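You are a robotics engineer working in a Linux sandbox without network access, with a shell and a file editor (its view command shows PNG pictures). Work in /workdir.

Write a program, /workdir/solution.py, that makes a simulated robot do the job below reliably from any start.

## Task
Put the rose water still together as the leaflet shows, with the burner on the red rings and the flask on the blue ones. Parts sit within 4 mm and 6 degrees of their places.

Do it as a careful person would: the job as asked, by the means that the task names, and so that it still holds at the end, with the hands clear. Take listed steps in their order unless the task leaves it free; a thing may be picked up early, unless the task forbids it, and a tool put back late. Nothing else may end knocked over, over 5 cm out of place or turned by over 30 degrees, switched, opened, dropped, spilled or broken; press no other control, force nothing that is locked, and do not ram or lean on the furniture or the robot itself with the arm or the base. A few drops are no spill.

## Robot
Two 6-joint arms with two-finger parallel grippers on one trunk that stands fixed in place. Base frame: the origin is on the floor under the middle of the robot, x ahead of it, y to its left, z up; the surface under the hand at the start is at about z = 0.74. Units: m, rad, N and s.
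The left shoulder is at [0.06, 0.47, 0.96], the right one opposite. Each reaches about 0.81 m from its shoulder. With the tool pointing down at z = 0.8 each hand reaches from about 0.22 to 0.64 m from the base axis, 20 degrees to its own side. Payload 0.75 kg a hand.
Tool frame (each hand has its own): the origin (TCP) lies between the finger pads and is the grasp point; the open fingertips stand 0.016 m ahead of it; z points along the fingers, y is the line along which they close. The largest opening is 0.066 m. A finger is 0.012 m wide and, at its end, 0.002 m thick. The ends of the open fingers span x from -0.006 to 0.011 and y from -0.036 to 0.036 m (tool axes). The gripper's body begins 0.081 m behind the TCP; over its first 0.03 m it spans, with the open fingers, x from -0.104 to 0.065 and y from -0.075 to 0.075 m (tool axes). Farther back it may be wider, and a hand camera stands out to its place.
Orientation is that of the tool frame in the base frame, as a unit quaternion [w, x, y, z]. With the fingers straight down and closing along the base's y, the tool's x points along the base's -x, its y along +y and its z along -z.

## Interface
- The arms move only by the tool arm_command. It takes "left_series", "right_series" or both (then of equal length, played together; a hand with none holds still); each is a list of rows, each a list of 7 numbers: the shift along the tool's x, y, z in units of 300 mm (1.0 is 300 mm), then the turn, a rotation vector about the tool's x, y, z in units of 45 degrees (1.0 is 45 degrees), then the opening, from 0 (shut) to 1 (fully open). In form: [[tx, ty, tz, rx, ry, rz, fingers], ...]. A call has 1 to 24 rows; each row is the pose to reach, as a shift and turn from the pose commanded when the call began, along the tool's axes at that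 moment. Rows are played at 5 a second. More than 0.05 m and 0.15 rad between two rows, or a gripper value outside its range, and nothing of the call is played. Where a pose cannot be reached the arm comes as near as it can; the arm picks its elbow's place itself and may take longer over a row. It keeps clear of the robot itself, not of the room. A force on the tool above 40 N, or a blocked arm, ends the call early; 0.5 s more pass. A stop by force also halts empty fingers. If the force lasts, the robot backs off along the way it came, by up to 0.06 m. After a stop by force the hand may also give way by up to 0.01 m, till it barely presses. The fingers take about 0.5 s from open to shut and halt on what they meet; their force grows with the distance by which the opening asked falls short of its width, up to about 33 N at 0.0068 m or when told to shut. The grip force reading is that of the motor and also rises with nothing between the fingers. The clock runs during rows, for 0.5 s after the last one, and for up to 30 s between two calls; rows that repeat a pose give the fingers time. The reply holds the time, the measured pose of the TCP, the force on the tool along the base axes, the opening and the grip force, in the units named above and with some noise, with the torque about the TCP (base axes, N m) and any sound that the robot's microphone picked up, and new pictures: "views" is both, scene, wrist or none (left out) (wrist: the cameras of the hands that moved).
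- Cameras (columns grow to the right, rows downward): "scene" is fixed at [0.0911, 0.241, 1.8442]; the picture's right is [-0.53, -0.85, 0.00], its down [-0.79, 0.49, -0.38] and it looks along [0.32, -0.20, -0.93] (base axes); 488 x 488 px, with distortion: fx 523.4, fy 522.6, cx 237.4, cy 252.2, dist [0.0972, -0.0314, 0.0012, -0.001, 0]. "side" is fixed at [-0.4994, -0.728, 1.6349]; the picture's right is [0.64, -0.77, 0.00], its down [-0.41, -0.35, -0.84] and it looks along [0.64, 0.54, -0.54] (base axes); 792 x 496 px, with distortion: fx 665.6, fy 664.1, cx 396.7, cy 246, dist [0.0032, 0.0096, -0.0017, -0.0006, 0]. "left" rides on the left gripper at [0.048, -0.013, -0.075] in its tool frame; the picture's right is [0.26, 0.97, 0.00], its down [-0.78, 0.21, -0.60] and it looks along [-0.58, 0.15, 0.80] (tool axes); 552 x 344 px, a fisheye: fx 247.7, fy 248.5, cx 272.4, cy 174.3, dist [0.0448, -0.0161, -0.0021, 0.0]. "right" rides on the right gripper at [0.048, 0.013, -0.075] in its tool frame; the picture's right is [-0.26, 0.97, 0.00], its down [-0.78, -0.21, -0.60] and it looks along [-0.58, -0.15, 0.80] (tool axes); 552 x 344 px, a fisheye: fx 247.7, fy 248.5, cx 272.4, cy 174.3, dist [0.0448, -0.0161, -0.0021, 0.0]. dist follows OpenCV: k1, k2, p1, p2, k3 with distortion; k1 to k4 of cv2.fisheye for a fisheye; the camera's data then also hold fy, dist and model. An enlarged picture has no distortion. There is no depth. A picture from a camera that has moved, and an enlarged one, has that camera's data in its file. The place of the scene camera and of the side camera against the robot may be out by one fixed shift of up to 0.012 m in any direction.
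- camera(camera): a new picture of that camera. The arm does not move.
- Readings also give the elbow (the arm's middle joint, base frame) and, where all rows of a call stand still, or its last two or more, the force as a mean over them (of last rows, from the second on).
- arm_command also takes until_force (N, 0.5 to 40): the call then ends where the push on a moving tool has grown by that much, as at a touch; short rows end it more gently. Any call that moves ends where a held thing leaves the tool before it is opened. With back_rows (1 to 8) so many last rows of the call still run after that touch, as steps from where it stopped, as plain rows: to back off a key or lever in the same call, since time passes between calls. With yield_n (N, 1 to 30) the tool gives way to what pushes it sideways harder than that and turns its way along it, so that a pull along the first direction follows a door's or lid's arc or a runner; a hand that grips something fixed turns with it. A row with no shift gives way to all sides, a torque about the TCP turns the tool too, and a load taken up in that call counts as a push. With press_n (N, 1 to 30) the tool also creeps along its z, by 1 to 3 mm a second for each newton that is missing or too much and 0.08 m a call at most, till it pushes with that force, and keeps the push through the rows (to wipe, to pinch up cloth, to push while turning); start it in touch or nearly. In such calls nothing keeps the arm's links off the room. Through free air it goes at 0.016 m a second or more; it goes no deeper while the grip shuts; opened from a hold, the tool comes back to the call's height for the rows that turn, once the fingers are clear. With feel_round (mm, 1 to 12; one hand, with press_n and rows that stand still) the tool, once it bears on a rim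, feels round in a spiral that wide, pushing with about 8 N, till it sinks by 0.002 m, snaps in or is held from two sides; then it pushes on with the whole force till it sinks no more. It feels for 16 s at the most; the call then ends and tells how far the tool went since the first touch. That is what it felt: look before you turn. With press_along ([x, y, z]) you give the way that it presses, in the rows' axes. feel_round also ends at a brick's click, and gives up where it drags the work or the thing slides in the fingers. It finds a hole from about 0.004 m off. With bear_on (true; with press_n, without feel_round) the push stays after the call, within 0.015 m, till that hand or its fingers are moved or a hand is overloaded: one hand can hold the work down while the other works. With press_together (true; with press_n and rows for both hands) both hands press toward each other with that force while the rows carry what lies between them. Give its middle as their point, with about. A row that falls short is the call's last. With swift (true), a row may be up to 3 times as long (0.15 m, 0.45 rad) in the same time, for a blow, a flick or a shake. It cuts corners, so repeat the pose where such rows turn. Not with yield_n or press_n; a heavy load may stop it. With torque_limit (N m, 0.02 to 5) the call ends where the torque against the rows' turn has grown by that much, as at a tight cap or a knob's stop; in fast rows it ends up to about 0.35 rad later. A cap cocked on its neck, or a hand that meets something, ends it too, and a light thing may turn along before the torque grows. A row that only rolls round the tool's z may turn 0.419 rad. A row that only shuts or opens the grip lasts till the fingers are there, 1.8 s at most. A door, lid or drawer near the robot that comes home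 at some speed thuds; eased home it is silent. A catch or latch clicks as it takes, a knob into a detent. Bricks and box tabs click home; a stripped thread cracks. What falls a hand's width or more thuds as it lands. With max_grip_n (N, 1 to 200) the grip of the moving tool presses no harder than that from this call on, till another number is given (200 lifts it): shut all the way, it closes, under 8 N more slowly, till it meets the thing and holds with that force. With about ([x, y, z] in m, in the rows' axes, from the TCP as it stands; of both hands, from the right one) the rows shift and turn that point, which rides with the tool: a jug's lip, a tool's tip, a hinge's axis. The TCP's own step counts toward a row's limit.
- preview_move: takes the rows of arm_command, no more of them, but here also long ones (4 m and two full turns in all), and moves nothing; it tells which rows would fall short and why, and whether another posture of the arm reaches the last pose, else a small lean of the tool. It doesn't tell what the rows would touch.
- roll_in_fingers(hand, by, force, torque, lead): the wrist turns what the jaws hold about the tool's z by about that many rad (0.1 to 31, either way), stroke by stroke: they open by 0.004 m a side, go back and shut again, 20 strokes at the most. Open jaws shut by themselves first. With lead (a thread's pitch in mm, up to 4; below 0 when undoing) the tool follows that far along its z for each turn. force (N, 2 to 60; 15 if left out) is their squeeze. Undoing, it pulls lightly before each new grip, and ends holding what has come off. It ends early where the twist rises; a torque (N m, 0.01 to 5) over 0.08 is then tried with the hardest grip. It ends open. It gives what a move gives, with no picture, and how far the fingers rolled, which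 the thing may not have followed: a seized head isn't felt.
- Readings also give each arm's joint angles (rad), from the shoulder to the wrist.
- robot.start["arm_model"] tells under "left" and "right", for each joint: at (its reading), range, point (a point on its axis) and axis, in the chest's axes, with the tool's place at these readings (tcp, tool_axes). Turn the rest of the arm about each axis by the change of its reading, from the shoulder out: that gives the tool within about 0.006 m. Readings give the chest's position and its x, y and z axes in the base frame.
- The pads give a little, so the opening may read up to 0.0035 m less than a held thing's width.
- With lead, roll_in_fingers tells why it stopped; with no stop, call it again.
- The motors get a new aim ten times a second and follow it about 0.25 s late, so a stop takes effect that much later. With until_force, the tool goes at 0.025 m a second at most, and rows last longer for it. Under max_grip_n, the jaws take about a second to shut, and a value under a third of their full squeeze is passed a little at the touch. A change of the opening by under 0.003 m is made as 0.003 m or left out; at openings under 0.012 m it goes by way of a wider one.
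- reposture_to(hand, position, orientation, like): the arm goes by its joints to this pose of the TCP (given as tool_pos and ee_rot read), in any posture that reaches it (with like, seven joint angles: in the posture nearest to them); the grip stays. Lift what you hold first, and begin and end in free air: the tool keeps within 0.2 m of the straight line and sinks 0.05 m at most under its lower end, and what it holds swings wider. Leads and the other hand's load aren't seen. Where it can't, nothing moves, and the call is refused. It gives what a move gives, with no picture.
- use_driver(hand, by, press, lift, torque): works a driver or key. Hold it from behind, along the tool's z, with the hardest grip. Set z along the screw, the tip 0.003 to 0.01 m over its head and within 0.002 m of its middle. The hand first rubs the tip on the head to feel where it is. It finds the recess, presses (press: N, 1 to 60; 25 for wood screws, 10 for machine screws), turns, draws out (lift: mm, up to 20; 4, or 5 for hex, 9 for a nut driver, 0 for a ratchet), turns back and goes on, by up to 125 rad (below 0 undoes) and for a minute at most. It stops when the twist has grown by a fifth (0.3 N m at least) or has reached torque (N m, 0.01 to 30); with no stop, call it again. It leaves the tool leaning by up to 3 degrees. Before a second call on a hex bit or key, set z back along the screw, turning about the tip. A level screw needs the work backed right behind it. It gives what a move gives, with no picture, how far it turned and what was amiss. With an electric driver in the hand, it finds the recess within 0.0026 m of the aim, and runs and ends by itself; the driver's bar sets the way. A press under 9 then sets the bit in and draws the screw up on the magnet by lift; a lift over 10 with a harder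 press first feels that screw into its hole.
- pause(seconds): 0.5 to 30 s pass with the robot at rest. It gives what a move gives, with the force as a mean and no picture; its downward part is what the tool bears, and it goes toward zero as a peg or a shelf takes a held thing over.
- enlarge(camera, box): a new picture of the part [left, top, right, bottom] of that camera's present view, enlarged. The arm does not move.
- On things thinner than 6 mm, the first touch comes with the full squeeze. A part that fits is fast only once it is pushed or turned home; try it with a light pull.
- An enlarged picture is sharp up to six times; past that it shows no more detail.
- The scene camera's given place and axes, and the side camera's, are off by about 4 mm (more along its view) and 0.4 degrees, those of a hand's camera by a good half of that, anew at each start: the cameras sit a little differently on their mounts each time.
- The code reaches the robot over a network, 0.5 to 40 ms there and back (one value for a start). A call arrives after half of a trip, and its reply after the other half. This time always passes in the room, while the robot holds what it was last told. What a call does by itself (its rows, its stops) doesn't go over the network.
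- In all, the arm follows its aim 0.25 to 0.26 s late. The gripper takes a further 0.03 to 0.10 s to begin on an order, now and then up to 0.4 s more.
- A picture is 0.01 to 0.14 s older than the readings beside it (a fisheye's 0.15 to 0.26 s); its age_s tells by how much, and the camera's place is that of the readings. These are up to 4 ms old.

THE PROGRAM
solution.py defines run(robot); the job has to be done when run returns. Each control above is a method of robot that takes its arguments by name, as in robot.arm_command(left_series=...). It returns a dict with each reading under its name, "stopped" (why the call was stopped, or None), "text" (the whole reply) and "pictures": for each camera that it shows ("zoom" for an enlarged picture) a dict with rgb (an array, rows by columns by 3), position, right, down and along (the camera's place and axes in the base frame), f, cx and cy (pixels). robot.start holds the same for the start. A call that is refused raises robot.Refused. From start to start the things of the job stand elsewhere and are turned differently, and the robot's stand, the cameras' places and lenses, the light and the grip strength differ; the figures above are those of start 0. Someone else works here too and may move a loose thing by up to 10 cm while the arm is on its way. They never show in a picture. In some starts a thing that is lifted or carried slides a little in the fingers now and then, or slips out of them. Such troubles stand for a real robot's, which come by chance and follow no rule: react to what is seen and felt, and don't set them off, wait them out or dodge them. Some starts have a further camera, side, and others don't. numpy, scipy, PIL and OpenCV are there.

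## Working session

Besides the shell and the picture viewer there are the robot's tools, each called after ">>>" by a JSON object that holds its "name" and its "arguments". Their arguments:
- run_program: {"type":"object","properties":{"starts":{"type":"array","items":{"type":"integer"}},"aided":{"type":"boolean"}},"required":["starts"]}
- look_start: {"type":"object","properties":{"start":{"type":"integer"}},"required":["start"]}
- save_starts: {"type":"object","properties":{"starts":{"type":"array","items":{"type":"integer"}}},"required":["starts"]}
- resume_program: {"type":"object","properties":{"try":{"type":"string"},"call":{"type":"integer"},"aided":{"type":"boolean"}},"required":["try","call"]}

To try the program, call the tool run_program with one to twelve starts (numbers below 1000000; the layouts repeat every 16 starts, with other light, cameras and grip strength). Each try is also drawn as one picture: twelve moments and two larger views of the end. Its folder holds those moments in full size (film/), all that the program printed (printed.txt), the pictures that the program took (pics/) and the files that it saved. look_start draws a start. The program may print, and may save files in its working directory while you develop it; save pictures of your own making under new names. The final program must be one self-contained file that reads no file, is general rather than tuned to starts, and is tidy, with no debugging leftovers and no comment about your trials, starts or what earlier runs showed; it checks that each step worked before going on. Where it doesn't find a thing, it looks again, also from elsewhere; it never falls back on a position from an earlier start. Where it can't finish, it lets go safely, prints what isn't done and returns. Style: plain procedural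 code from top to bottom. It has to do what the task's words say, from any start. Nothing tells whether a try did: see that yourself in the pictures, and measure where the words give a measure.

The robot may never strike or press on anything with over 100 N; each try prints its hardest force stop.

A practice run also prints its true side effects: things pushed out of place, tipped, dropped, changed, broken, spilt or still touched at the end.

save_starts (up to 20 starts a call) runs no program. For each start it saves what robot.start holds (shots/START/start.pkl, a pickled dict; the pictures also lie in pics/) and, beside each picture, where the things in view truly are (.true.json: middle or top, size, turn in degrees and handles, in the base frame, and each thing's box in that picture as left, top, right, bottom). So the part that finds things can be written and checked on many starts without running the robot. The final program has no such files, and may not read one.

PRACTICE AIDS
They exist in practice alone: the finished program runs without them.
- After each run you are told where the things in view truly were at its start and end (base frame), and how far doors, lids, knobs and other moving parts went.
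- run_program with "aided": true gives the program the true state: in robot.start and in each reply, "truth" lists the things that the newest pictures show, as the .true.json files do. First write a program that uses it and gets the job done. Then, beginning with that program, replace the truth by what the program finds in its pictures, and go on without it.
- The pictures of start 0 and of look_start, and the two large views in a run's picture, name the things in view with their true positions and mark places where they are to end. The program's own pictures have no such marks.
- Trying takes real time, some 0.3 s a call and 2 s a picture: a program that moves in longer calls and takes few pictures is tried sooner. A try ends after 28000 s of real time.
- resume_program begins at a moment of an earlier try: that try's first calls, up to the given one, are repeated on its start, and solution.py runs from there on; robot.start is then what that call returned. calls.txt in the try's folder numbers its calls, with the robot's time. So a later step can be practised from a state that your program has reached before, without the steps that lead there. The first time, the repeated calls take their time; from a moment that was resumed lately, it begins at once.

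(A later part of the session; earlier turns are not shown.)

```bash
cd /workdir && cp -r src /tmp/src_028 && cat src/00_head.py src/10_solid.py src/15_dist.py src/20_tables.py src/21_shapes.py src/22_job.py
```

```text
"""Puts the rose water still together in the order of its leaflet.

Every part has a shape model.  The models' edges are fitted to the pictures, and one Kalman
filter keeps the poses of the parts, the cameras and the hands.  Each part is then picked,
lined up over its seat by sight, set down and checked before the next one is begun.
Lengths are in metres, except in the shape tables, which are in millimetres.
"""
import collections
import contextlib
import functools
import itertools

import cv2
import numpy as np
from scipy.linalg import block_diag
from scipy.spatial import ConvexHull, KDTree
from scipy.spatial.transform import Rotation

MM = 0.001
DEG = np.pi / 180
UP = np.array([0.0, 0.0, 1.0])
TABLE = 0.74
HANDS = ("left", "right")


# ---------------------------------------------------------------- poses (4 x 4 matrices)

def norm(v):
    return np.sqrt(np.sum(np.square(v), axis=-1))


def unit(v):
    return v / np.maximum(norm(v), 1e-12)[..., None]


def turn(vector):
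    return cv2.Rodrigues(np.asarray(vector, float))[0]


def turn_vector(rotation):
    return Rotation.from_matrix(rotation).as_rotvec()


def about(axis, angle):
    """Rotation matrices about the x (0), y (1) or z (2) axis, for one angle or many."""
    i, j = (axis + 1) % 3, (axis + 2) % 3
    out = np.zeros(np.shape(angle) + (3, 3))
    out[..., axis, axis] = 1
    out[..., i, i] = out[..., j, j] = np.cos(angle)
    out[..., j, i] = np.sin(angle)
    out[..., i, j] = -out[..., j, i]
    return out


def angle_between(a, b):
    return np.arccos(np.clip(np.sum(a * b, axis=-1), -1, 1))


def swing(a, b):
    """The shortest rotation that takes the direction a to the direction b."""
    return turn(unit(np.cross(a, b) + [1e-10, 0, 0]) * angle_between(a, b))


def wrap(angle):
    return (angle + np.pi) % (2 * np.pi) - np.pi


def pose(position=(0, 0, 0), rotation=np.eye(3)):
    many = np.broadcast_shapes(np.shape(position)[:-1], np.shape(rotation)[:-2])
    out = np.zeros(many + (4, 4))
    out[..., :3, :3], out[..., :3, 3], out[..., 3, 3] = rotation, position, 1
    return out


def inverse(t):
    back = np.swapaxes(t[..., :3, :3], -1, -2)
    return pose(-(back @ t[..., :3, 3:])[..., 0], back)


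def apply(t, points):
    moved = points @ np.swapaxes(t[..., :3, :3], -1, -2)
    return moved + (t[..., None, :3, 3] if np.ndim(points) > 1 else t[..., :3, 3])


def shifted(t, shift):
    return pose(t[..., :3, 3] + shift, t[..., :3, :3])


def nudged(t, step):
    return pose(t[:3, 3] + step[:3], turn(step[3:]) @ t[:3, :3])


def difference(a, b):
    """The step for which nudged(b, step) is a."""
    return np.r_[a[:3, 3] - b[:3, 3], turn_vector(a[:3, :3] @ b[:3, :3].T)]


def heading(v):
    return np.arctan2(v[..., 1], v[..., 0])


# ---------------------------------------------------------------- solids and their edges
# A cone row is: foot (3), axis (3), length, foot radius, head radius, weight (0 if it faces inward).
# A crease row is: point (3), tangent (3), the normals of its two faces (6), length, convex.

def lathe(profile, at=(0, 0, 0)):
    """A solid of revolution; the profile (radius, height) runs out, up, in and down."""
    points, at = np.array(profile, float) * MM, np.array(at) * MM
    steps = np.roll(points, -1, axis=0) - points
    normals = unit(np.c_[steps[:, 1], -steps[:, 0]])
    cones, creases = [], []
    for i, ((r, z), (dr, dz)) in enumerate(zip(points, steps)):
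        if r > 0 or dr > 0:
            axis = UP if dz >= 0 else -UP
            cones.append([*(at + z * UP), *axis, max(abs(dz), 1e-5), r, r + dr, dz > 1e-4])
        if r > 0:
            count = int(16 + 1700 * r)
            angles = (np.arange(count) + 0.37 * i) * 2 * np.pi / count
            out = np.c_[np.cos(angles), np.sin(angles), np.zeros(count)]
            faces = [out * n[0] + UP * n[1] for n in (normals[i - 1], normals[i])]
            facts = [2 * np.pi * r / count, normals[i - 1] @ steps[i] < 0]
            creases.append(np.hstack([at + r * out + z * UP, np.cross(UP, out), *faces,
                                      np.tile(facts, (count, 1))]))
    return {"cones": cones, "creases": creases, "lathes": [(at, points)]}


def tube(path, radius, weight=1):
    path, r = np.array(path, float) * MM, radius * MM
    cones = [[*a, *unit(b - a), norm(b - a), r, r, weight] for a, b in zip(path, path[1:])]
    return {"cones": cones, "rods": cones}


def block(corners, spacing=8):
    """The convex hull of some corners."""
    hull = ConvexHull(np.array(corners, float) * MM)
    creases = []
    for i, neighbours in enumerate(hull.neighbors):
        for k, j in enumerate(neighbours):
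            first, second = hull.equations[[i, j], :3]
            if j > i and first @ second < 0.999:
                a, b = hull.points[np.delete(hull.simplices[i], k)]
                count = int(norm(b - a) / (spacing * MM)) + 1
                along = (np.arange(count)[:, None] + 0.5) / count
                facts = np.r_[unit(b - a), first, second, norm(b - a) / count, 1]
                creases.append(np.hstack([a + along * (b - a), np.tile(facts, (count, 1))]))
    return {"creases": creases, "blocks": [np.unique(hull.equations.round(7), axis=0)]}


def box(xs, ys, zs):
    return block([(x, y, z) for x in xs for y in ys for z in zs])


def solid(*pieces):
    out = {key: [item for piece in pieces for item in piece.get(key, [])]
           for key in ("cones", "rods", "creases", "lathes", "blocks")}
    out["cones"], out["rods"] = (np.reshape(out[key], (-1, 10)) for key in ("cones", "rods"))
    out["creases"] = np.vstack(out["creases"] + [np.zeros((0, 14))])
    points = [out["creases"][:, :3]]
    for cone in out["cones"][out["cones"][:, 9] > 0]:
        angles = np.linspace(0, 2 * np.pi, int(6 + 700 * cone[7]), endpoint=False)
        ring = about(2, angles)[:, :, 0] @ swing(UP, cone[3:6]).T
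        points += [cone[:3] + part * cone[6] * cone[3:6] + ring * np.interp(part, (0, 1), cone[7:9])
                   for part in np.linspace(0, 1, int(cone[6] / (9 * MM)) + 2)]
    points = np.vstack(points)
    out["hull"] = points[ConvexHull(points).vertices]
    out["skin"] = points[np.unique(np.round(points / (9 * MM)), axis=0, return_index=True)[1]]
    out["middle"] = (points.min(axis=0) + points.max(axis=0)) / 2
    out["radius"] = norm(points - out["middle"]).max()
    return out


def hides(shape, points, eye):
    """Which of the points the solid hides from the eye (all in the solid's frame)."""
    hidden = np.zeros(len(points), bool)
    rays = eye - points
    along = np.clip(np.sum((shape["middle"] - points) * rays, axis=1) / norm(rays) ** 2, 0, 1)
    near = np.flatnonzero(norm(points + along[:, None] * rays - shape["middle"]) < shape["radius"])
    if not len(near):
        return hidden
    points, rays, cones = points[near], rays[near], shape["cones"]
    if len(cones):
        foot, axis, length = cones[:, :3], cones[:, 3:6], cones[:, 6]
        slope = (cones[:, 8] - cones[:, 7]) / length
        z, dz = points @ axis.T - np.sum(foot * axis, axis=1), rays @ axis.T
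        r, dr = cones[:, 7] + slope * z, slope * dz
        a = np.sum(rays * rays, axis=1)[:, None] - dz * dz - dr * dr + 1e-18
        b = np.sum(points * rays, axis=1)[:, None] - rays @ foot.T - z * dz - r * dr
        c = (np.sum(points * points, axis=1)[:, None] - 2 * points @ foot.T
             + np.sum(foot * foot, axis=1) - z * z - r * r)
        i, j = np.nonzero(b * b > a * c)
        a, b, c, z, dz = (m[i, j] for m in (a, b, c, z, dz))
        for sign in (-1, 1):
            t = (sign * np.sqrt(b * b - a * c) - b) / a
            height = z + t * dz
            hidden[near[i[(t > 0) & (t < 1) & (height >= 0) & (height <= length[j])]]] = True
    for planes in shape["blocks"]:
        rate = rays @ planes[:, :3].T + 1e-15
        t = -(points @ planes[:, :3].T + planes[:, 3]) / rate
        enters = np.where(rate < 0, t, 0).max(axis=1, initial=0)
        hidden[near] |= enters < np.where(rate > 0, t, 1).min(axis=1, initial=1)
    return hidden


def edges(shape, eye):
    """Points, tangents and weights of the solid's edges that an eye in its frame can see."""
    rows = shape["creases"]
    first, second = rows[:, 6:9], rows[:, 9:12]
    front = [np.sum(n * (eye - rows[:, :3]), axis=1) > 0 for n in (first, second)]
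    sharpness = np.clip(1.6 * (0.85 - np.sum(first * second, axis=1)), 0, 0.6)
    weight = np.where(front[0] & front[1], sharpness, (front[0] != front[1]) * rows[:, 13])
    keep = (weight > 0.1) & (rows[:, 12] > 0)
    found = [(rows[keep, :3], rows[keep, 3:6], unit(first[keep] + second[keep]),
              weight[keep] * np.minimum(rows[keep, 12], 3 * MM))]

    cones = shape["cones"][shape["cones"][:, 9] > 0]
    foot, axis, length, radius = cones[:, :3], cones[:, 3:6], cones[:, 6:7], cones[:, 7:8]
    flare = cones[:, 8:9] - radius
    height = np.sum((eye - foot) * axis, axis=1, keepdims=True)
    toward = eye - foot - height * axis
    cosine = (radius + height * flare / length) / np.maximum(norm(toward), 1e-9)[:, None]
    slant = np.hypot(length, flare)[:, 0]
    counts = np.ceil(slant / (2.5 * MM)).astype(int) * (np.abs(cosine[:, 0]) < 1)
    i = np.repeat(np.arange(len(cones)), counts)
    part = ((np.arange(len(i)) - (np.cumsum(counts) - counts)[i] + 0.5) / counts[i])[:, None]
    toward = unit(toward[i])
    across = np.cross(axis[i], toward) * np.sqrt(1 - cosine[i] ** 2)
    for out in (toward * cosine[i] + across, toward * cosine[i] - across):
        line = axis[i] * length[i] + out * flare[i]
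        found.append((foot[i] + out * radius[i] + part * line, unit(line),
                      unit(out * length[i] - axis[i] * flare[i]), cones[i, 9] * slant[i] / counts[i]))

    points, tangents, normals, weights = (np.concatenate(column) for column in zip(*found))
    seen = ~hides(shape, points + 0.12 * MM * normals, eye)
    return points[seen], tangents[seen], weights[seen] / (2.5 * MM)


def distance(shape, points):
    """How far the points (in the solid's frame) lie outside the solid."""
    out = np.ones(len(points))
    for at, profile in shape["lathes"]:
        r = norm(points[:, :2] - at[:2])[:, None] - profile[:, 0]
        z = (points[:, 2] - at[2])[:, None] - profile[:, 1]
        dr, dz = (np.roll(profile, -1, axis=0) - profile).T
        part = np.clip((r * dr + z * dz) / (dr * dr + dz * dz), 0, 1)
        gap = np.sqrt(np.min((r - part * dr) ** 2 + (z - part * dz) ** 2, axis=1))
        inside = np.sum(((z < 0) != (z < dz)) & ((r * dz < z * dr) == (dz > 0)), axis=1) % 2
        out = np.minimum(out, np.where(inside, -gap, gap))
    rods = shape["rods"]
    if len(rods):
        along = points @ rods[:, 3:6].T - np.sum(rods[:, :3] * rods[:, 3:6], axis=1)
        square = (norm(points)[:, None] ** 2 - 2 * points @ rods[:, :3].T + norm(rods[:, :3]) ** 2
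                  - along ** 2 + (along - np.clip(along, 0, rods[:, 6])) ** 2)
        out = np.minimum(out, np.min(np.sqrt(np.abs(square)) - rods[:, 7], axis=1))
    for planes in shape["blocks"]:
        out = np.minimum(out, np.max(points @ planes[:, :3].T + planes[:, 3], axis=1))
    return out


# ---------------------------------------------------------------- shapes (millimetres)

PROFILES = {
    "burner": [(0, 0), (22.1, 0), (23.8, 1.8), (23.8, 20.3), (23, 22), (9.9, 27.2), (9.9, 34.1),
               (7.5, 34.1), (7.2, 33.8), (7.2, 16.4), (0, 16.4)],
    "wick": [(0, 0), (4.2, 0), (6, 1.5), (6, 12.1), (10, 12.1), (10, 14.8), (6.9, 14.8),
             (6.9, 23.8), (2.9, 23.8), (2.9, 29.3), (2, 31.2), (0, 31.2)],
    "stove": [(39.5, 0), (41.9, 0), (41.9, 65.7), (39.5, 65.7)],
    "boiler": [(0, 0), (33.6, 0), (37.2, 2.4), (37.2, 7.2), (43.7, 7.2), (49.5, 18.9),
               (50.2, 24.3), (46.4, 35.3), (42.1, 39.9), (27.9, 48.1), (27.9, 64.3), (26.6, 64.3),
               (25.7, 61.7), (25.7, 45.7), (44.6, 24.5), (33.7, 3.3), (0, 3.3)],
    "column": [(21.4, 0), (23, 0), (24.4, 1.5), (24.4, 9.3), (27.8, 9.3), (27.8, 52.9),
               (26.6, 52.9), (25.5, 50.4), (25.5, 12.2), (21.4, 12.2)],
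    "basket": [(0, 0), (24.2, 0), (24.2, 28.1), (23.4, 28.1), (23.4, 22.2), (2.9, 22.2), (2.9, 43),
               (6.3, 43), (6.3, 52.4), (6, 53.5), (0, 53.5)],
    "dome": [(0, 0), (23, 0), (24.4, 1.5), (24.4, 9), (27.8, 9), (29.7, 16.7), (27.8, 25),
             (26.2, 27.9), (8.4, 43.9), (8.4, 57.8), (6.5, 57.8), (4.4, 54.2), (4.4, 42.2), (0, 42.2)],
    "flask": [(0, 0), (17.6, 0), (19.7, 1.3), (19.7, 30.8), (8.8, 39.3), (8.8, 50.2), (7.1, 50.2),
              (6.2, 49.1), (6.2, 35.2), (0, 35.2)],
    "funnel": [(3.3, 0), (4.8, 0), (4.8, 12.2), (9.2, 12.2), (9.2, 14.3), (19, 26), (19, 33.9),
               (17.7, 33.9), (17.7, 26.6), (3.3, 13.1)],
    "tripod foot": [(37.5, 0), (43, 0), (43, 4.8), (37.5, 4.8)],
    "tripod": [(31, 82.3), (43, 82.3), (43, 89.9), (33, 89.9), (31, 88.1)],
    "bucket": [(4.7, 0), (27.9, 0), (27.9, 6.6), (36.8, 6.6), (36.8, 67), (37.7, 69.8),
               (37.7, 70.1), (35.2, 70.1), (35.2, 7.7), (7.4, 7.7), (4.7, 5.7)],
    "coil foot": [(0, 0), (2.3, 0), (3.7, 1.3), (3.7, 16.3), (12.5, 16.3), (12.5, 20.6),
                  (0, 20.6)],
    "coil": [(0, 79.7), (3.8, 79.7), (8, 83.1), (8, 102.2), (7.5, 102.2), (4.7, 98.9), (4.7, 86.9),
             (0, 86.9)],
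    "thermometer": [(0, 0), (1.1, 0), (2.4, 1.7), (2.4, 16.4), (14.7, 16.4), (14.7, 27.9),
                    (0, 27.9)],
    "pipe": [(0, 36.9), (4.4, 36.9), (4.4, 46.2), (7.3, 46.2), (7.3, 49.7), (6.7, 49.7),
             (6.7, 85.9), (4.5, 85.9), (2.9, 82.2), (2.9, 68.7), (0, 68.7)],
    "pipe foot": [(0, 0), (4.2, 0), (4.2, 8.7), (7.3, 8.7), (7.3, 12.3), (0, 12.3)],
    "red inner": [(25.7, 16), (27.7, 16), (27.7, 21), (25.7, 21)],
    "red outer": [(42.9, 16), (46.7, 16), (46.7, 21), (42.9, 21)],
    "blue inner": [(21.8, 16), (23.9, 16), (23.9, 20.6), (21.8, 20.6)],
    "blue outer": [(44.9, 16), (47.3, 16), (47.3, 21.3), (44.9, 21.3)],
}
# The coil's tube: (radius, angle in degrees, height) of its corners.
WINDING = [(0, 0, 23), (16, -28, 23.8), *np.linspace((27.9, 0, 26.3), (27.9, 1800, 71.2), 101),
           (16, 28, 74.3), (0, 0, 78.8)]
# The pipe's bent tube: (x, z) of its corners.
NECK = [(-67.2, 56.5), (-21.5, 76), (54, 57), (63.7, 48.6), (67.1, 38.6), (67.1, 12)]
# Where the red and the blue rings lie along the base.
RED, BLUE = -67, 67
# The boards' wooden sockets: x, y, bore, radius, height.
SOCKETS = {
    "boiler board": [(15.4, -112.4, 6.4, 10.9, 23.6)],
    "cooler board": [(-26.4, -101.3, 6.7, 10.5, 25), (57, -101.7, 2.9, 8.9, 25.5),
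                     (9.7, -6.3, 4.7, 13, 28.7), (-110.6, 111.3, 5.6, 8.8, 63.5),
                     (22.8, 111, 4.9, 8.8, 25.6)],
}
# A finger's blade, as slices (z, least x, most x, inner y, outer y) in the tool's axes.
BLADE = [(16, -1.9, 8.3, 0.1, 0.2), (-30, -17.2, 17.2, 3.8, 21.2)]


def turned(name, x=0):
    return lathe(PROFILES[name], (x, 0, 0))


def rounded(piece):
    """A block that takes up room but has no sharp edges to look for."""
    return {**piece, "creases": [rows * (np.arange(14) != 12) for rows in piece["creases"]]}


def finger(side):
    def part(slices):
        return block([(x, side * y, z) for z, low, high, *ys in slices
                      for x in (low, high) for y in ys], 2)
    blade = part(BLADE)
    blade["creases"] = [rows[rows[:, 2] > -24 * MM] for rows in blade["creases"]]
    return solid(blade, rounded(part([BLADE[1], (-80, -39, 24, 8, 30)])),
                 rounded(part([(-42, 0, 24, 6, 27), (-50, 0, 28, 7, 28), (-80, 0, 28, 8, 30)])))


def shapes():
    out = {name: solid(turned(name)) for name in (
        "burner", "wick", "stove", "boiler", "column", "basket", "dome", "flask", "funnel",
        "bucket", "thermometer")}
    legs = about(2, np.array([90, 210, 330]) * DEG)[:, :2, 0] * 40.1
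    out["tripod"] = solid(turned("tripod"), turned("tripod foot"),
                          *[tube([(x, y, 4), (x, y, 84)], 2.4) for x, y in legs])
    winding = [(r * np.cos(a * DEG), r * np.sin(a * DEG), z) for r, a, z in WINDING]
    out["coil"] = solid(turned("coil"), turned("coil foot"), tube(winding, 3.15, 0.3))
    out["pipe"] = solid(turned("pipe", RED), turned("pipe foot", BLUE),
                        tube([(x, 0, z) for x, z in NECK], 4.8))
    out["base"] = solid(rounded(box((-131, 126), (-62, 62), (0, 16))),
                        turned("red inner", RED), turned("red outer", RED),
                        turned("blue inner", BLUE), turned("blue outer", BLUE))
    for name, sockets in SOCKETS.items():
        out[name] = solid(rounded(box((-140, 140), (-150, 150), (0, 9.5))),
                          box((-138, 138), (-148, 148), (8, 10)),
                          *[lathe([(bore, 10), (r, 10), (r, top), (bore, top)], (x, y, 0))
                            for x, y, bore, r, top in sockets])
    sheet = [(x, y + back, z) for x in (-210, 210) for y, z in ((-96, 0), (42, 263)) for back in (0, 2)]
    out["leaflet"] = solid(block(sheet), rounded(block(
        [(x, y, z) for x in (-205, 205) for y, z in ((-90, 0), (96, 0), (44, 250))])))
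    for hand in HANDS:
        out[hand] = solid(box((-38, 28), (-75, 75), (-105, -80)), box((-35, 35), (-40, 40), (-235, -105)),
                          box((-117, -38), (-24, 24), (-140, -92)))
        out[f"{hand} link 1"] = solid(box((-30, 85), (-45, 45), (0, 330)))
        out[f"{hand} link 2"] = solid(box((-28, 28), (-42, 42), (0, 320)))
        out.update({f"{hand} finger {side}": finger(side) for side in (-1, 1)})
    return out


SHAPES = shapes()


# ---------------------------------------------------------------- the job (millimetres)

# The leaflet's steps: the part, what it sits on, its place there (x, z), how far above that place
# it is clear of everything, and how far above it the tight fit begins.
STEPS = {
    "burner": ("base", RED, 16, 5, 5),
    "wick": ("burner", 0, 22, 12, 12),
    "stove": ("base", RED, 16, 54, 5),
    "boiler": ("stove", 0, 58.5, 8, 8),
    "column": ("boiler", 0, 55.3, 9, 9),
    "basket": ("column", 0, 11.7, 41, 41),
    "dome": ("column", 0, 44.2, 22, 9),
    "flask": ("base", BLUE, 16, 5, 5),
    "funnel": ("flask", 0, 38, 12, 12),
    "tripod": ("base", BLUE, 16, 73, 5),
    "bucket": ("tripod", 0, 83.3, 7, 7),
    "coil": ("bucket", 0, -8, 78, 16),
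    "pipe": ("dome", -RED, 12, 9, 9),
    "thermometer": ("pipe", RED, 69.5, 16, 16),
}
# How many ways round a part may sit; those not named are round.
WAYS_ROUND = {"tripod": 3, "pipe": 1, "base": 1}

# Where each thing can be held: height on its axis, distance from the axis (0: across the part,
# else by its wall), width, how much wider to open, how far the fingertips reach past that place,
# and a penalty.
GRIPS = {
    "burner": [(15, 0, 48, 14, 6, 0), (32, 0, 20, 14, 3.5, 2)],
    "wick": [(21, 0, 14, 14, 4, 0), (6, 0, 12, 14, 4, 2), (20, 0, 14, 9, 2.5, 3)],
    "stove": [(56, 40.7, 3, 14, 9, 0), (10, 40.7, 3, 14, 9, 1), (61, 40.7, 3, 9, 4, 3), (5, 40.7, 3, 9, 4, 3)],
    "boiler": [(59, 0, 56, 10, 6, 0), (59, 26.8, 3, 14, 6, 3)],
    "column": [(41, 0, 56, 10, 8, 0), (28, 0, 56, 10, 8, 0.5), (44, 26.7, 3, 14, 8, 3)],
    "basket": [(48, 0, 13, 14, 5, 0), (16, 0, 48, 14, 7, 1)],
    "dome": [(52, 0, 17, 14, 6, 0), (17, 0, 59, 7, 6, 3)],
    "flask": [(24, 0, 40, 14, 7, 0), (46, 0, 18, 14, 5, 0.3), (22, 0, 40, 9, 4, 3)],
    "funnel": [(30, 0, 38, 14, 4, 0), (6, 0, 10, 14, 4, 2), (30, 0, 38, 9, 3, 3)],
    "tripod": [(86, 37, 12, 14, 5, 0), (2.5, 40.2, 6, 14, 4, 2)],
    "bucket": [(60, 36, 3, 14, 9, 0), (64, 36, 3, 9, 4, 3), (2, 0, 56, 9, 2, 3)],
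    "coil": [(94, 0, 16, 14, 7, 0), (5, 0, 7.5, 14, 6, 2)],
    "pipe": [(0, 0, 10, 14, 6, 0), (-18, 0, 10, 14, 6, 0.5), (18, 0, 10, 14, 6, 1),
             (-18, 0, 10, 9, 2.5, 3), (12, 0, 10, 9, 2.5, 3), (78, 0, 13, 10, 3.5, 4), (30, 0, 10, 10, 3, 5)],
    "thermometer": [(22, 0, 30, 14, 4.5, 0), (22, 0, 30, 8, 2.5, 3)],
    "base": [(21, 0, 55, 11, 1, 0), (21, 0, 48, 14, 1, 0)],
}
# The base is held by one of its inner rings, the pipe across its long stretch or one of its ends.
ENDS = [pose((RED * MM, 0, 0)), pose((BLUE * MM, 0, 0))]
GRIP_AXES = {"base": ENDS, "pipe": [pose((4 * MM, 0, 69.6 * MM), about(1, 104 * DEG))] * 5 + ENDS}

# The things that the job does not move: from what, in which way (m) and how far round to look for each.
FIXTURES = {"boiler board": (None, 0.48, 0.33, 0.17), "cooler board": ("boiler board", 0, -0.6, 0.12),
            "leaflet": ("boiler board", 0.3, -0.3, 0.11)}


class Trouble(Exception):
    """A step did not go as planned."""
```

```bash
cd /workdir && cat src/25_arm.py src/27_world.py src/30_vision.py
```

```text
# ---------------------------------------------------------------- the arms' geometry
# Joint angles are kept as six numbers, with the left arm's turned to the right arm's sense.

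SHOULDER = {"left": np.array([0.06, 0.47, 0.96]), "right": np.array([0.06, -0.47, 0.96])}
SENSE = {"left": np.array([-1, 1, 1, -1, 1, -1]), "right": np.ones(6)}
UPPER_ARM, UPPER_ARM_BEND, FOREARM, HAND_LENGTH = 0.30585, 0.19595, 0.3, 0.1997
JOINT_AXES = (2, 1, 1, 2, 1, 2)
JOINT_LOW = np.array([-2.2, -0.75, 0.45, -2.8, 0.25, -2.9])
JOINT_HIGH = np.array([2.2, 1.13, 2.75, 2.8, 2.1, 2.9])
WIDEST = 0.066


def link_places(hand):
    """Where each link, and last the tool, sits in the link before it."""
    return [SHOULDER[hand], 0 * UP, about(1, UPPER_ARM_BEND) @ UP * UPPER_ARM, FOREARM * UP,
            0 * UP, 0 * UP, HAND_LENGTH * UP]


def chain(links, turns):
    """The poses of the six links and the tool, after turning the joints."""
    out = [np.eye(4)]
    for j, axis in enumerate(JOINT_AXES):
        out.append(out[-1] @ links[j] @ pose(rotation=about(axis, turns[..., j])))
    return out[1:] + [out[-1] @ links[6]]


def tool_at(hand, q):
    """The tool's pose as the robot itself reckons it."""
    return chain([pose(place) for place in link_places(hand)], q)[6]


def jacobian(links, point):
    return np.array([np.r_[np.cross(t[:3, axis], point - t[:3, 3]), t[:3, axis]]
                     for t, axis in zip(links, JOINT_AXES)]).T


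def joints_for(hand, t):
    """The inverse of tool_at; the arm comes out stretched where a pose is too far."""
    wrist = t[..., :3, 3] - HAND_LENGTH * t[..., :3, 2] - SHOULDER[hand]
    far = np.clip(norm(wrist), 0.05, UPPER_ARM + FOREARM - 1e-5)
    waist = heading(wrist)
    shoulder = (np.arctan2(norm(wrist[..., :2]), wrist[..., 2]) - UPPER_ARM_BEND
                - np.arccos((UPPER_ARM ** 2 + far ** 2 - FOREARM ** 2) / (2 * UPPER_ARM * far)))
    elbow = (np.pi + UPPER_ARM_BEND
             - np.arccos((UPPER_ARM ** 2 + FOREARM ** 2 - far ** 2) / (2 * UPPER_ARM * FOREARM)))
    m = about(1, -shoulder - elbow) @ about(2, -waist) @ t[..., :3, :3]
    return np.stack([waist, shoulder, elbow, np.arctan2(m[..., 1, 2], m[..., 0, 2]),
                     np.arccos(np.clip(m[..., 2, 2], -1, 1)),
                     np.arctan2(m[..., 2, 1], -m[..., 2, 0])], axis=-1)


def hand_balls(opening):
    """Balls (x, y, z, radius in the tool's frame) that fill the fingers and the gripper."""
    balls = []
    for z, low, high, inset, r, count in (
            (15, -2.5, 9, 0, 1, 4), (11, -4, 10, 0, 1.8, 4), (5, -6, 11, 0, 3, 3),
            (-3, -9, 12, 0.5, 4.7, 3), (-14, -14, 14, 2, 6.2, 3), (-26, -19, 16, 3.5, 8, 3),
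            (-40, -24, 20, 5, 10, 3), (-56, -31, 27, 7, 11, 3), (-70, -31, 27, 7, 11, 3)):
        balls += [(x, side * (opening / 2 / MM + inset + r), z, r)
                  for x in np.linspace(low + r, high - r, count) for side in (-1, 1)]
    balls += [(x, y, -92, 21) for x in (-21, 11) for y in (-60, -30, 0, 30, 60)]
    balls += [(x, y, -86, 17) for x in (32, 52) for y in (-13, 13)]
    balls += [(-88, 0, -116, 36), (-50, 0, -120, 24), (-8, 0, -125, 38), (0, 0, -160, 38),
              (0, 0, -200, 45)]
    return np.array(balls) * MM


# ---------------------------------------------------------------- what is known of the room
# world["pose"][name] is a frame's pose in world["parent"][name] (None: the room).
# world["cov"] is the joint covariance of all frames, six numbers (shift, turn) for each.
# The room's frame is the robot's base as the scene camera first sees it.  A seated part's parent
# is what it sits on, and a held part's parent is the hand.
# The arms' links are frames too, so every picture from a hand also calibrates its arm.

LINK_SPREADS = np.array([(12, 11, 2, 3, 3, 16), (0.5, 0, 0, 0, 11, 0), (0, 0, 0.5, 0, 11, 0),
                         (0, 0, 0.5, 0, 0, 38), (0, 0, 0, 0, 38, 0), (0, 0, 0.5, 2, 2, 38),
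                         (0.7, 0.7, 0.7, 3.5, 3.5, 3.5)]) / 1000


def set_frame(world, name, t, spread=(0, 0), parent=None):
    """Enters a frame anew; spread is (shift, turn), or six standard deviations."""
    if name not in world["slot"]:
        world["slot"][name] = len(world["cov"]) + np.arange(6)
        world["cov"] = np.pad(world["cov"], (0, 6))
    slot = world["slot"][name]
    world["pose"][name], world["parent"][name] = t, parent
    world["cov"][slot, :] = world["cov"][:, slot] = 0
    loosen(world, name, spread)


def loosen(world, name, spread, pivot=None):
    """Allows that a frame has shifted, and turned about a pivot (a thing: about its middle)."""
    t, ways = world["pose"][name], np.diag(np.repeat(spread, 6 // len(spread)).astype(float))
    if name == "base" or name in FIXTURES:
        ways *= [1, 1, 0, 0, 0, 0.3]
    if name in STEPS and not len(SHAPES[name]["rods"]):
        ways[3:, 3:] -= np.outer(ways[3:, 3:] @ t[:3, 2], t[:3, 2])
    if name in STEPS:
        pivot = apply(t, SHAPES[name]["middle"]) if pivot is None else pivot
        ways[3:, :3] = np.cross(ways[3:, 3:], t[:3, 3] - pivot)
    world["cov"][np.ix_(world["slot"][name], world["slot"][name])] += ways.T @ ways


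def lineage(world, name):
    return [name] + lineage(world, world["parent"][name]) if name else []


def where(world, name):
    return where(world, world["parent"][name]) @ world["pose"][name] if name else np.eye(4)


def middle(world, name):
    return apply(where(world, name), SHAPES[name]["middle"])


def attach(world, name, parent, spread):
    set_frame(world, name, inverse(where(world, parent)) @ where(world, name), spread, parent)


def snapshot(world):
    return {key: world[key].copy() for key in ("pose", "parent", "slot", "cov")}


def things(world, *without):
    """The names of what is known to stand on the table."""
    return [name for name in world["pose"] if name in SHAPES and name not in without
            and not lineage(world, name)[-1].startswith(HANDS)]


def held_by(world, hand):
    return next((name for name in STEPS if world["parent"].get(name) == hand), None)


def seated(world, name):
    return name in STEPS and world["parent"].get(name) == STEPS[name][0]


def riders(world, name):
    """The parts that sit on a thing, or on one another on it."""
    return [part for part in STEPS if seated(world, part) and name in lineage(world, part)[1:]]


def lose(world, name):
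    world["lost"].add(name)
    raise Trouble(f"the {name} is not seen where it should be")


def other(hand):
    return HANDS[hand == "left"]


def link_names(hand):
    return [f"{hand} link {j}" for j in range(6)] + [hand]


def arm_at(world, hand, q):
    """Where the links and the tool truly are at these joint readings."""
    return chain([world["pose"][name] for name in link_names(hand)], q - world[hand]["q"])


def reach(world, hand, t):
    """The joint readings at which the tool truly is at these poses."""
    back = SHOULDER[hand] - world["pose"][f"{hand} link 0"][:3, 3]
    q = goal = joints_for(hand, shifted(t, back))
    for _ in range(3):
        q = q + wrap(goal - joints_for(hand, shifted(arm_at(world, hand, q)[6], back)))
    return np.where(goal[..., 2:3] > JOINT_LOW[2] - 0.1, q, goal)


def leeway(q):
    """How far (rad) the joints stay inside their easy range."""
    return np.minimum(q - JOINT_LOW, JOINT_HIGH - q).min(axis=-1)


def read_joints(reply, hand):
    """The joint readings, sharpened by the tool's position, which has more digits."""
    q = np.delete(reply[f"{hand}_joint angles"], 2) * SENSE[hand]
    links = chain([pose(place) for place in link_places(hand)], q)
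    rates = jacobian(links, links[6][:3, 3])[:3]
    miss = reply[f"{hand}_tool_pos"] - links[6][:3, 3]
    return q + np.linalg.solve(rates.T @ rates + 0.04 * np.eye(6), rates.T @ miss)


def turn_arm(world, hand, q):
    """Turns the arm's frames to new joint readings; what was local to the old posture fades."""
    arm = world[hand]
    for name, axis, change in zip(link_names(hand), JOINT_AXES, q - arm["q"]):
        world["pose"][name] = world["pose"][name] @ pose(rotation=about(axis, change))
    kept, slot, home = np.exp(-norm(q - arm["q"])), world["slot"][hand], pose(HAND_LENGTH * UP)
    world["pose"][hand] = nudged(home, kept * difference(world["pose"][hand], home))
    world["cov"][slot, :] *= kept
    world["cov"][:, slot] *= kept
    loosen(world, hand, LINK_SPREADS[6] * np.sqrt(1 - kept ** 2))
    arm["q"] = q


def take_reading(world, hand, reply):
    turn_arm(world, hand, read_joints(reply, hand))
    width = world[hand]["width"] = reply[f"{hand}_gripper_width"]
    for side in (-1, 1):
        set_frame(world, f"{hand} finger {side}", pose((0, side * width / 2, 0)), parent=hand)


def take_view(world, camera, picture):
    """A hand camera's picture comes with a fresh reading of its arm."""
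    if camera in HANDS:
        tool = camera_pose(picture) @ inverse(world[camera]["mount"])
        turn_arm(world, camera, joints_for(camera, tool))
        loosen(world, camera, (0.15 * MM, 0.001))
    return view_of(picture, camera)


def new_world(start):
    """The robot and its cameras; each hand's camera is placed by the fingers that it sees."""
    world = {"pose": {}, "parent": {}, "slot": {}, "cov": np.zeros((0, 0)),
             "lenses": start["pictures"], "lost": {*FIXTURES, "base", *STEPS}, "strayed": set(),
             "tried": collections.defaultdict(list), "surveys": 0, "thud": False}
    set_frame(world, "scene eye", camera_pose(start["pictures"]["scene"]))
    for hand in HANDS:
        q, names = read_joints(start, hand), link_names(hand)
        world[hand] = {"q": np.zeros(6), "aim": q, "opening": WIDEST}
        for name, place, spread, parent in zip(names, link_places(hand), LINK_SPREADS, [None] + names):
            set_frame(world, name, pose(place), spread, parent)
        take_reading(world, hand, start)
        world[hand]["mount"] = inverse(where(world, hand)) @ camera_pose(start["pictures"][hand])
        set_frame(world, hand + " eye", world[hand]["mount"], (2.5 * MM, 0.15 * DEG), hand)
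        fit(world, [view_of(start["pictures"][hand], hand)], [hand + " finger -1", hand + " finger 1"])
        loosen(world, hand + " eye", (0.3 * MM, 0))
    return world


# ---------------------------------------------------------------- pictures

def project(lens, points):
    """Pixel coordinates of points given in the camera's frame."""
    xy, depth = points[..., :2], points[..., 2:]
    if lens.get("model") == "fisheye":
        angle = np.arctan2(norm(xy)[..., None], depth)
        xy = unit(xy) * angle * np.polyval([*lens["dist"][::-1], 1], np.minimum(angle, 1.5) ** 2)
    else:
        xy = xy / np.maximum(depth, 1e-3)
        if lens.get("model"):
            k1, k2, p1, p2, k3 = lens["dist"]
            r2 = np.minimum(norm(xy)[..., None] ** 2, 1.0)
            xy = (xy * (np.polyval([k3, k2, k1, 1], r2) + 2 * (xy @ [p2, p1])[..., None])
                  + r2 * [p2, p1])
    return xy * [lens["f"], lens.get("fy", lens["f"])] + [lens["cx"] - 0.5, lens["cy"] - 0.5]


def camera_pose(picture):
    return pose(picture["position"], Rotation.from_matrix(
        np.column_stack([picture[key] for key in ("right", "down", "along")])).as_matrix())


def view_of(picture, camera):
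    """A picture made ready for fitting; dark tones are stretched so that their edges count."""
    tone = cv2.GaussianBlur(np.sqrt(np.float32(picture["rgb"]) + 12), (0, 0), 0.7)
    grain = np.median(norm(tone[::4, 2::4] - tone[::4, :-2:4])) / 2
    return {**picture, "eye": camera + " eye", "tone": tone, "faint": max(0.1, 3 * float(grain))}


def edge_maps(view, level):
    """How clearly an edge runs at each of eight slopes, in a picture halved level times."""
    maps = view.setdefault("maps", [])
    if not maps:
        gx, gy = (cv2.Sobel(view["tone"], -1, dx, 1 - dx, scale=1 / 8) for dx in (1, 0))
        xx, xy, yy = (cv2.GaussianBlur(cv2.transform(m, np.ones((1, 3))), (0, 0), 0.7)
                      for m in (gx * gx, gx * gy, gy * gy))
        size = np.hypot(xx - yy, 2 * xy) + 1e-9
        clear = size / (xx + yy + (2 * view["faint"]) ** 2)
        angles = np.arange(8) * np.pi / 4
        agree = cv2.transform(cv2.merge([(xx - yy) / size, 2 * xy / size]),
                              np.c_[np.cos(angles), np.sin(angles)])
        maps.append(clear[..., None] * (np.square(np.square(np.maximum(agree, 0))) - 3 / 16))
    while len(maps) <= level:
        maps.append(cv2.pyrDown(cv2.dilate(maps[-1], np.ones((3, 3)))))
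    return maps[level]


def outline(world, view, name, margin=-3):
    """The edges of a thing in a view: room points, pixels, normals, weights and pixel rates."""
    eye, t = where(world, view["eye"]), where(world, name)
    points, tangents, weights = edges(SHAPES[name], apply(inverse(t), eye[:3, 3]))
    points, tangents = apply(t, points), tangents @ t[:3, :3].T
    local = apply(inverse(eye), points)
    pixels = project(view, local)
    size = np.array(view["rgb"].shape[1::-1])
    keep = np.all((pixels > -margin) & (pixels < size - 1 + margin), axis=1)
    keep &= (local[:, 2] > 0.5 * norm(local)) & (local[:, 2] > 0.02)
    lifted = points + unit(eye[:3, 3] - points) * 1.5 * MM
    for other in world["pose"]:
        if other in SHAPES and other != name and keep.any():
            back = inverse(where(world, other))
            keep[keep] = ~hides(SHAPES[other], apply(back, lifted[keep]), apply(back, eye[:3, 3]))
    points, tangents, local, pixels = points[keep], tangents[keep], local[keep], pixels[keep]
    rates = np.stack([project(view, local + 1e-6 * row) - pixels for row in eye[:3, :3]], 2) / 1e-6
    along = (rates @ tangents[..., None])[..., 0]
    shown = np.minimum(1, norm(along) * norm(local) / view["f"])
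    return {"view": view, "name": name, "points": points, "pixels": pixels, "rates": rates,
            "normals": unit(along)[:, ::-1] * [1, -1], "weights": weights[keep] * shown}


def pixel_rates(world, line):
    """How the pixels of an outline move with each of the filter's numbers."""
    out = np.zeros((len(line["points"]), 2, len(world["cov"])))
    for sign, start in ((1, line["name"]), (-1, line["view"]["eye"])):
        for name in lineage(world, start):
            axes = where(world, world["parent"][name])[:3, :3]
            lever = line["points"] - where(world, name)[:3, 3]
            both = [line["rates"] @ axes, np.cross(lever[:, None], line["rates"]) @ axes]
            out[:, :, world["slot"][name]] += sign * np.concatenate(both, axis=2)
    return out


def crossings(line, reach):
    """The picture's edges along each normal of an outline: their offsets and strengths."""
    steps = np.arange(-reach - 2, reach + 3)
    normals = line["normals"][:, None]
    colours = 0
    for aside in (-2, -1, 0, 1, 2):
        at = line["pixels"][:, None] + steps[:, None] * normals + aside * normals[..., ::-1] * [1, -1]
        colours += cv2.remap(line["view"]["tone"], np.float32(at), None, cv2.INTER_LINEAR,
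                             borderMode=cv2.BORDER_REPLICATE) / 5
    slope = norm(colours[:, 2:] - colours[:, :-2]) / 2 + 1e-6
    before, here, after = slope[:, :-2], slope[:, 1:-1], slope[:, 2:]
    peak = (here > before) & (here >= after)
    offsets = steps[2:-2] + peak * (after - before) / np.maximum(4 * here - 2 * (before + after), 1e-6)
    strength = here ** 2 / (here ** 2 + line["view"]["faint"] ** 2)
    return offsets, peak * strength * np.sqrt(here / cv2.dilate(here, np.ones((1, 7))))


def agreement(line):
    """For each point of an outline, how well an edge of the picture lies on it (0 to 1)."""
    if not len(line["points"]):
        return np.zeros(0)
    offsets, strength = crossings(line, 3)
    slack = np.hypot(0.95, 0.17 * MM * norm(line["rates"][:, :1]))
    return np.max(strength * np.exp(-0.5 * (offsets / slack) ** 2), axis=1)


def covariance_root(world):
    free = np.diag(world["cov"]) > 0
    values, vectors = np.linalg.eigh(world["cov"][free][:, free])
    keep = values > 1e-13
    return np.eye(len(free))[:, free] @ (vectors[:, keep] * np.sqrt(values[keep]))


def correct(world, before, step):
    for name, t in before.items():
        world["pose"][name] = nudged(t, step[world["slot"][name]])


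def outlines(world, views, names, margin=-3):
    lines = [outline(world, view, name, margin) for view in views for name in names]
    return [line for line in lines if line["weights"].sum() > 3]


def evenly(weights, count):
    """The indices of so many points, spread by their weights."""
    return np.searchsorted(np.cumsum(weights), (np.arange(count) + 0.5) / count * weights.sum())


def search(world, views, names, root):
    """Tries many corrections that the covariance allows, coarse to fine; gives the best."""
    lines = outlines(world, views, names)
    if not lines:
        return np.zeros(root.shape[1])
    chance = np.random.default_rng(0)
    shares = np.array([np.sqrt(line["weights"].sum()) for line in lines])
    probes = []
    for line, share in zip(lines, shares / shares.sum()):
        i = evenly(line["weights"], int(300 * share) + 1)
        slopes = np.round(heading(line["normals"][i]) * 8 / np.pi).astype(int) % 8
        probes.append((line["view"], line["pixels"][i], slopes, pixel_rates(world, line)[i] @ root))
    rates = np.concatenate([probe[3] for probe in probes])
    gains, ways = np.linalg.eigh(np.tensordot(rates, rates, ((0, 1), (0, 1))) / len(rates))
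    ways, gains = ways[:, gains > 0.1], np.sqrt(gains[gains > 0.1])
    best = np.zeros((1, len(gains)))
    if not len(gains) or gains.max() < 1.2:
        return ways @ best[0]
    top = int(np.clip(np.log2(gains.max() / 3), 0, 4))
    for stage, level in enumerate([top, top] + list(np.repeat(np.arange(top, -1, -1), 2))):
        spread = 1 / np.hypot(1.5, gains / (0.8 * 2 ** level)) if stage else 1.2
        tries = np.repeat(best, (1200 if stage else 5000) // len(best), axis=0)
        tries = np.vstack([best, tries + spread * chance.standard_normal(tries.shape)])
        score = -0.003 * np.sum(tries ** 2, axis=1)
        for view, pixels, slopes, rate in probes:
            maps = edge_maps(view, level)
            at = (np.float32(rate @ ways) @ np.float32(tries.T) + np.float32(pixels[..., None]))
            at = (at / 2 ** int(level) + 0.5).astype(np.int32)
            rows, columns = at[:, 1].clip(0, maps.shape[0] - 1), at[:, 0].clip(0, maps.shape[1] - 1)
            score += maps[rows, columns, slopes[:, None]].sum(axis=0) / len(rates)
        order = np.argsort(-score)[:300]
        spots = tries[order] * gains / 2 ** level
        crowded = np.tril(norm(spots[:, None] - spots) < 1.5, -1).any(axis=1)
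        best = tries[order[~crowded][:16]]
    return ways @ best[0]


def flaws(line):
    """The ways in which a whole outline may be off, as no shape or lens is exact: shift and size."""
    spokes = line["pixels"] - line["pixels"].mean(axis=0)
    growth = np.sum(spokes * line["normals"], axis=1) / norm(spokes).mean()
    error = (1.2 if line["name"] in SOCKETS else 0.2) * MM * norm(line["rates"][:, 0]).mean()
    return np.c_[line["normals"], growth] * np.hypot(0.35, error)


def fit(world, views, names):
    """Moves the filter's frames until the named things lie on their edges in the views."""
    before, root = dict(world["pose"]), covariance_root(world)
    state = search(world, views, names, root)
    count, doubt = len(state), np.eye(len(state))
    for widths in ((2.5, 2.5, 2, 1.5), (1.5, 1.2, 1, 1), (0.8, 0.8, 0.8)):
        correct(world, before, root @ state[:count])
        lines = outlines(world, views, names)
        if not lines:
            break
        rates = np.vstack([np.sum(pixel_rates(world, line) * line["normals"][..., None], axis=1)
                           for line in lines])
        rates = np.hstack([rates @ root, block_diag(*map(flaws, lines))])
        state = np.r_[state[:count], np.zeros(3 * len(lines))]
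        offsets, strength = (np.vstack(m) for m in zip(*[crossings(line, 6) for line in lines]))
        offsets = offsets + (rates @ state)[:, None]
        trust = np.concatenate([line["weights"] * min(0.5, 40 / line["weights"].sum())
                                / (0.4 ** 2 + (0.12 * MM * norm(line["rates"][:, 0])) ** 2)
                                for line in lines])
        for width in widths:
            match = strength * np.exp(-0.5 * ((offsets - (rates @ state)[:, None]) / width) ** 2)
            total = match.sum(axis=1) + 1e-12
            weighted = rates.T * (trust * total / (total + 0.15))
            doubt = np.linalg.inv(np.eye(len(state)) + weighted @ rates)
            state = doubt @ (weighted @ (np.sum(match * offsets, axis=1) / total))
    correct(world, before, root @ state[:count])
    world["cov"] = root @ doubt[:count, :count] @ root.T


def match_of(world, views, names):
    """The share of the things' edges that the views confirm, and how much edge is in sight."""
    lines = outlines(world, views, names)
    amount = sum(line["weights"].sum() for line in lines)
    return sum(agreement(line) @ line["weights"] for line in lines) / max(amount, 1), amount
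```

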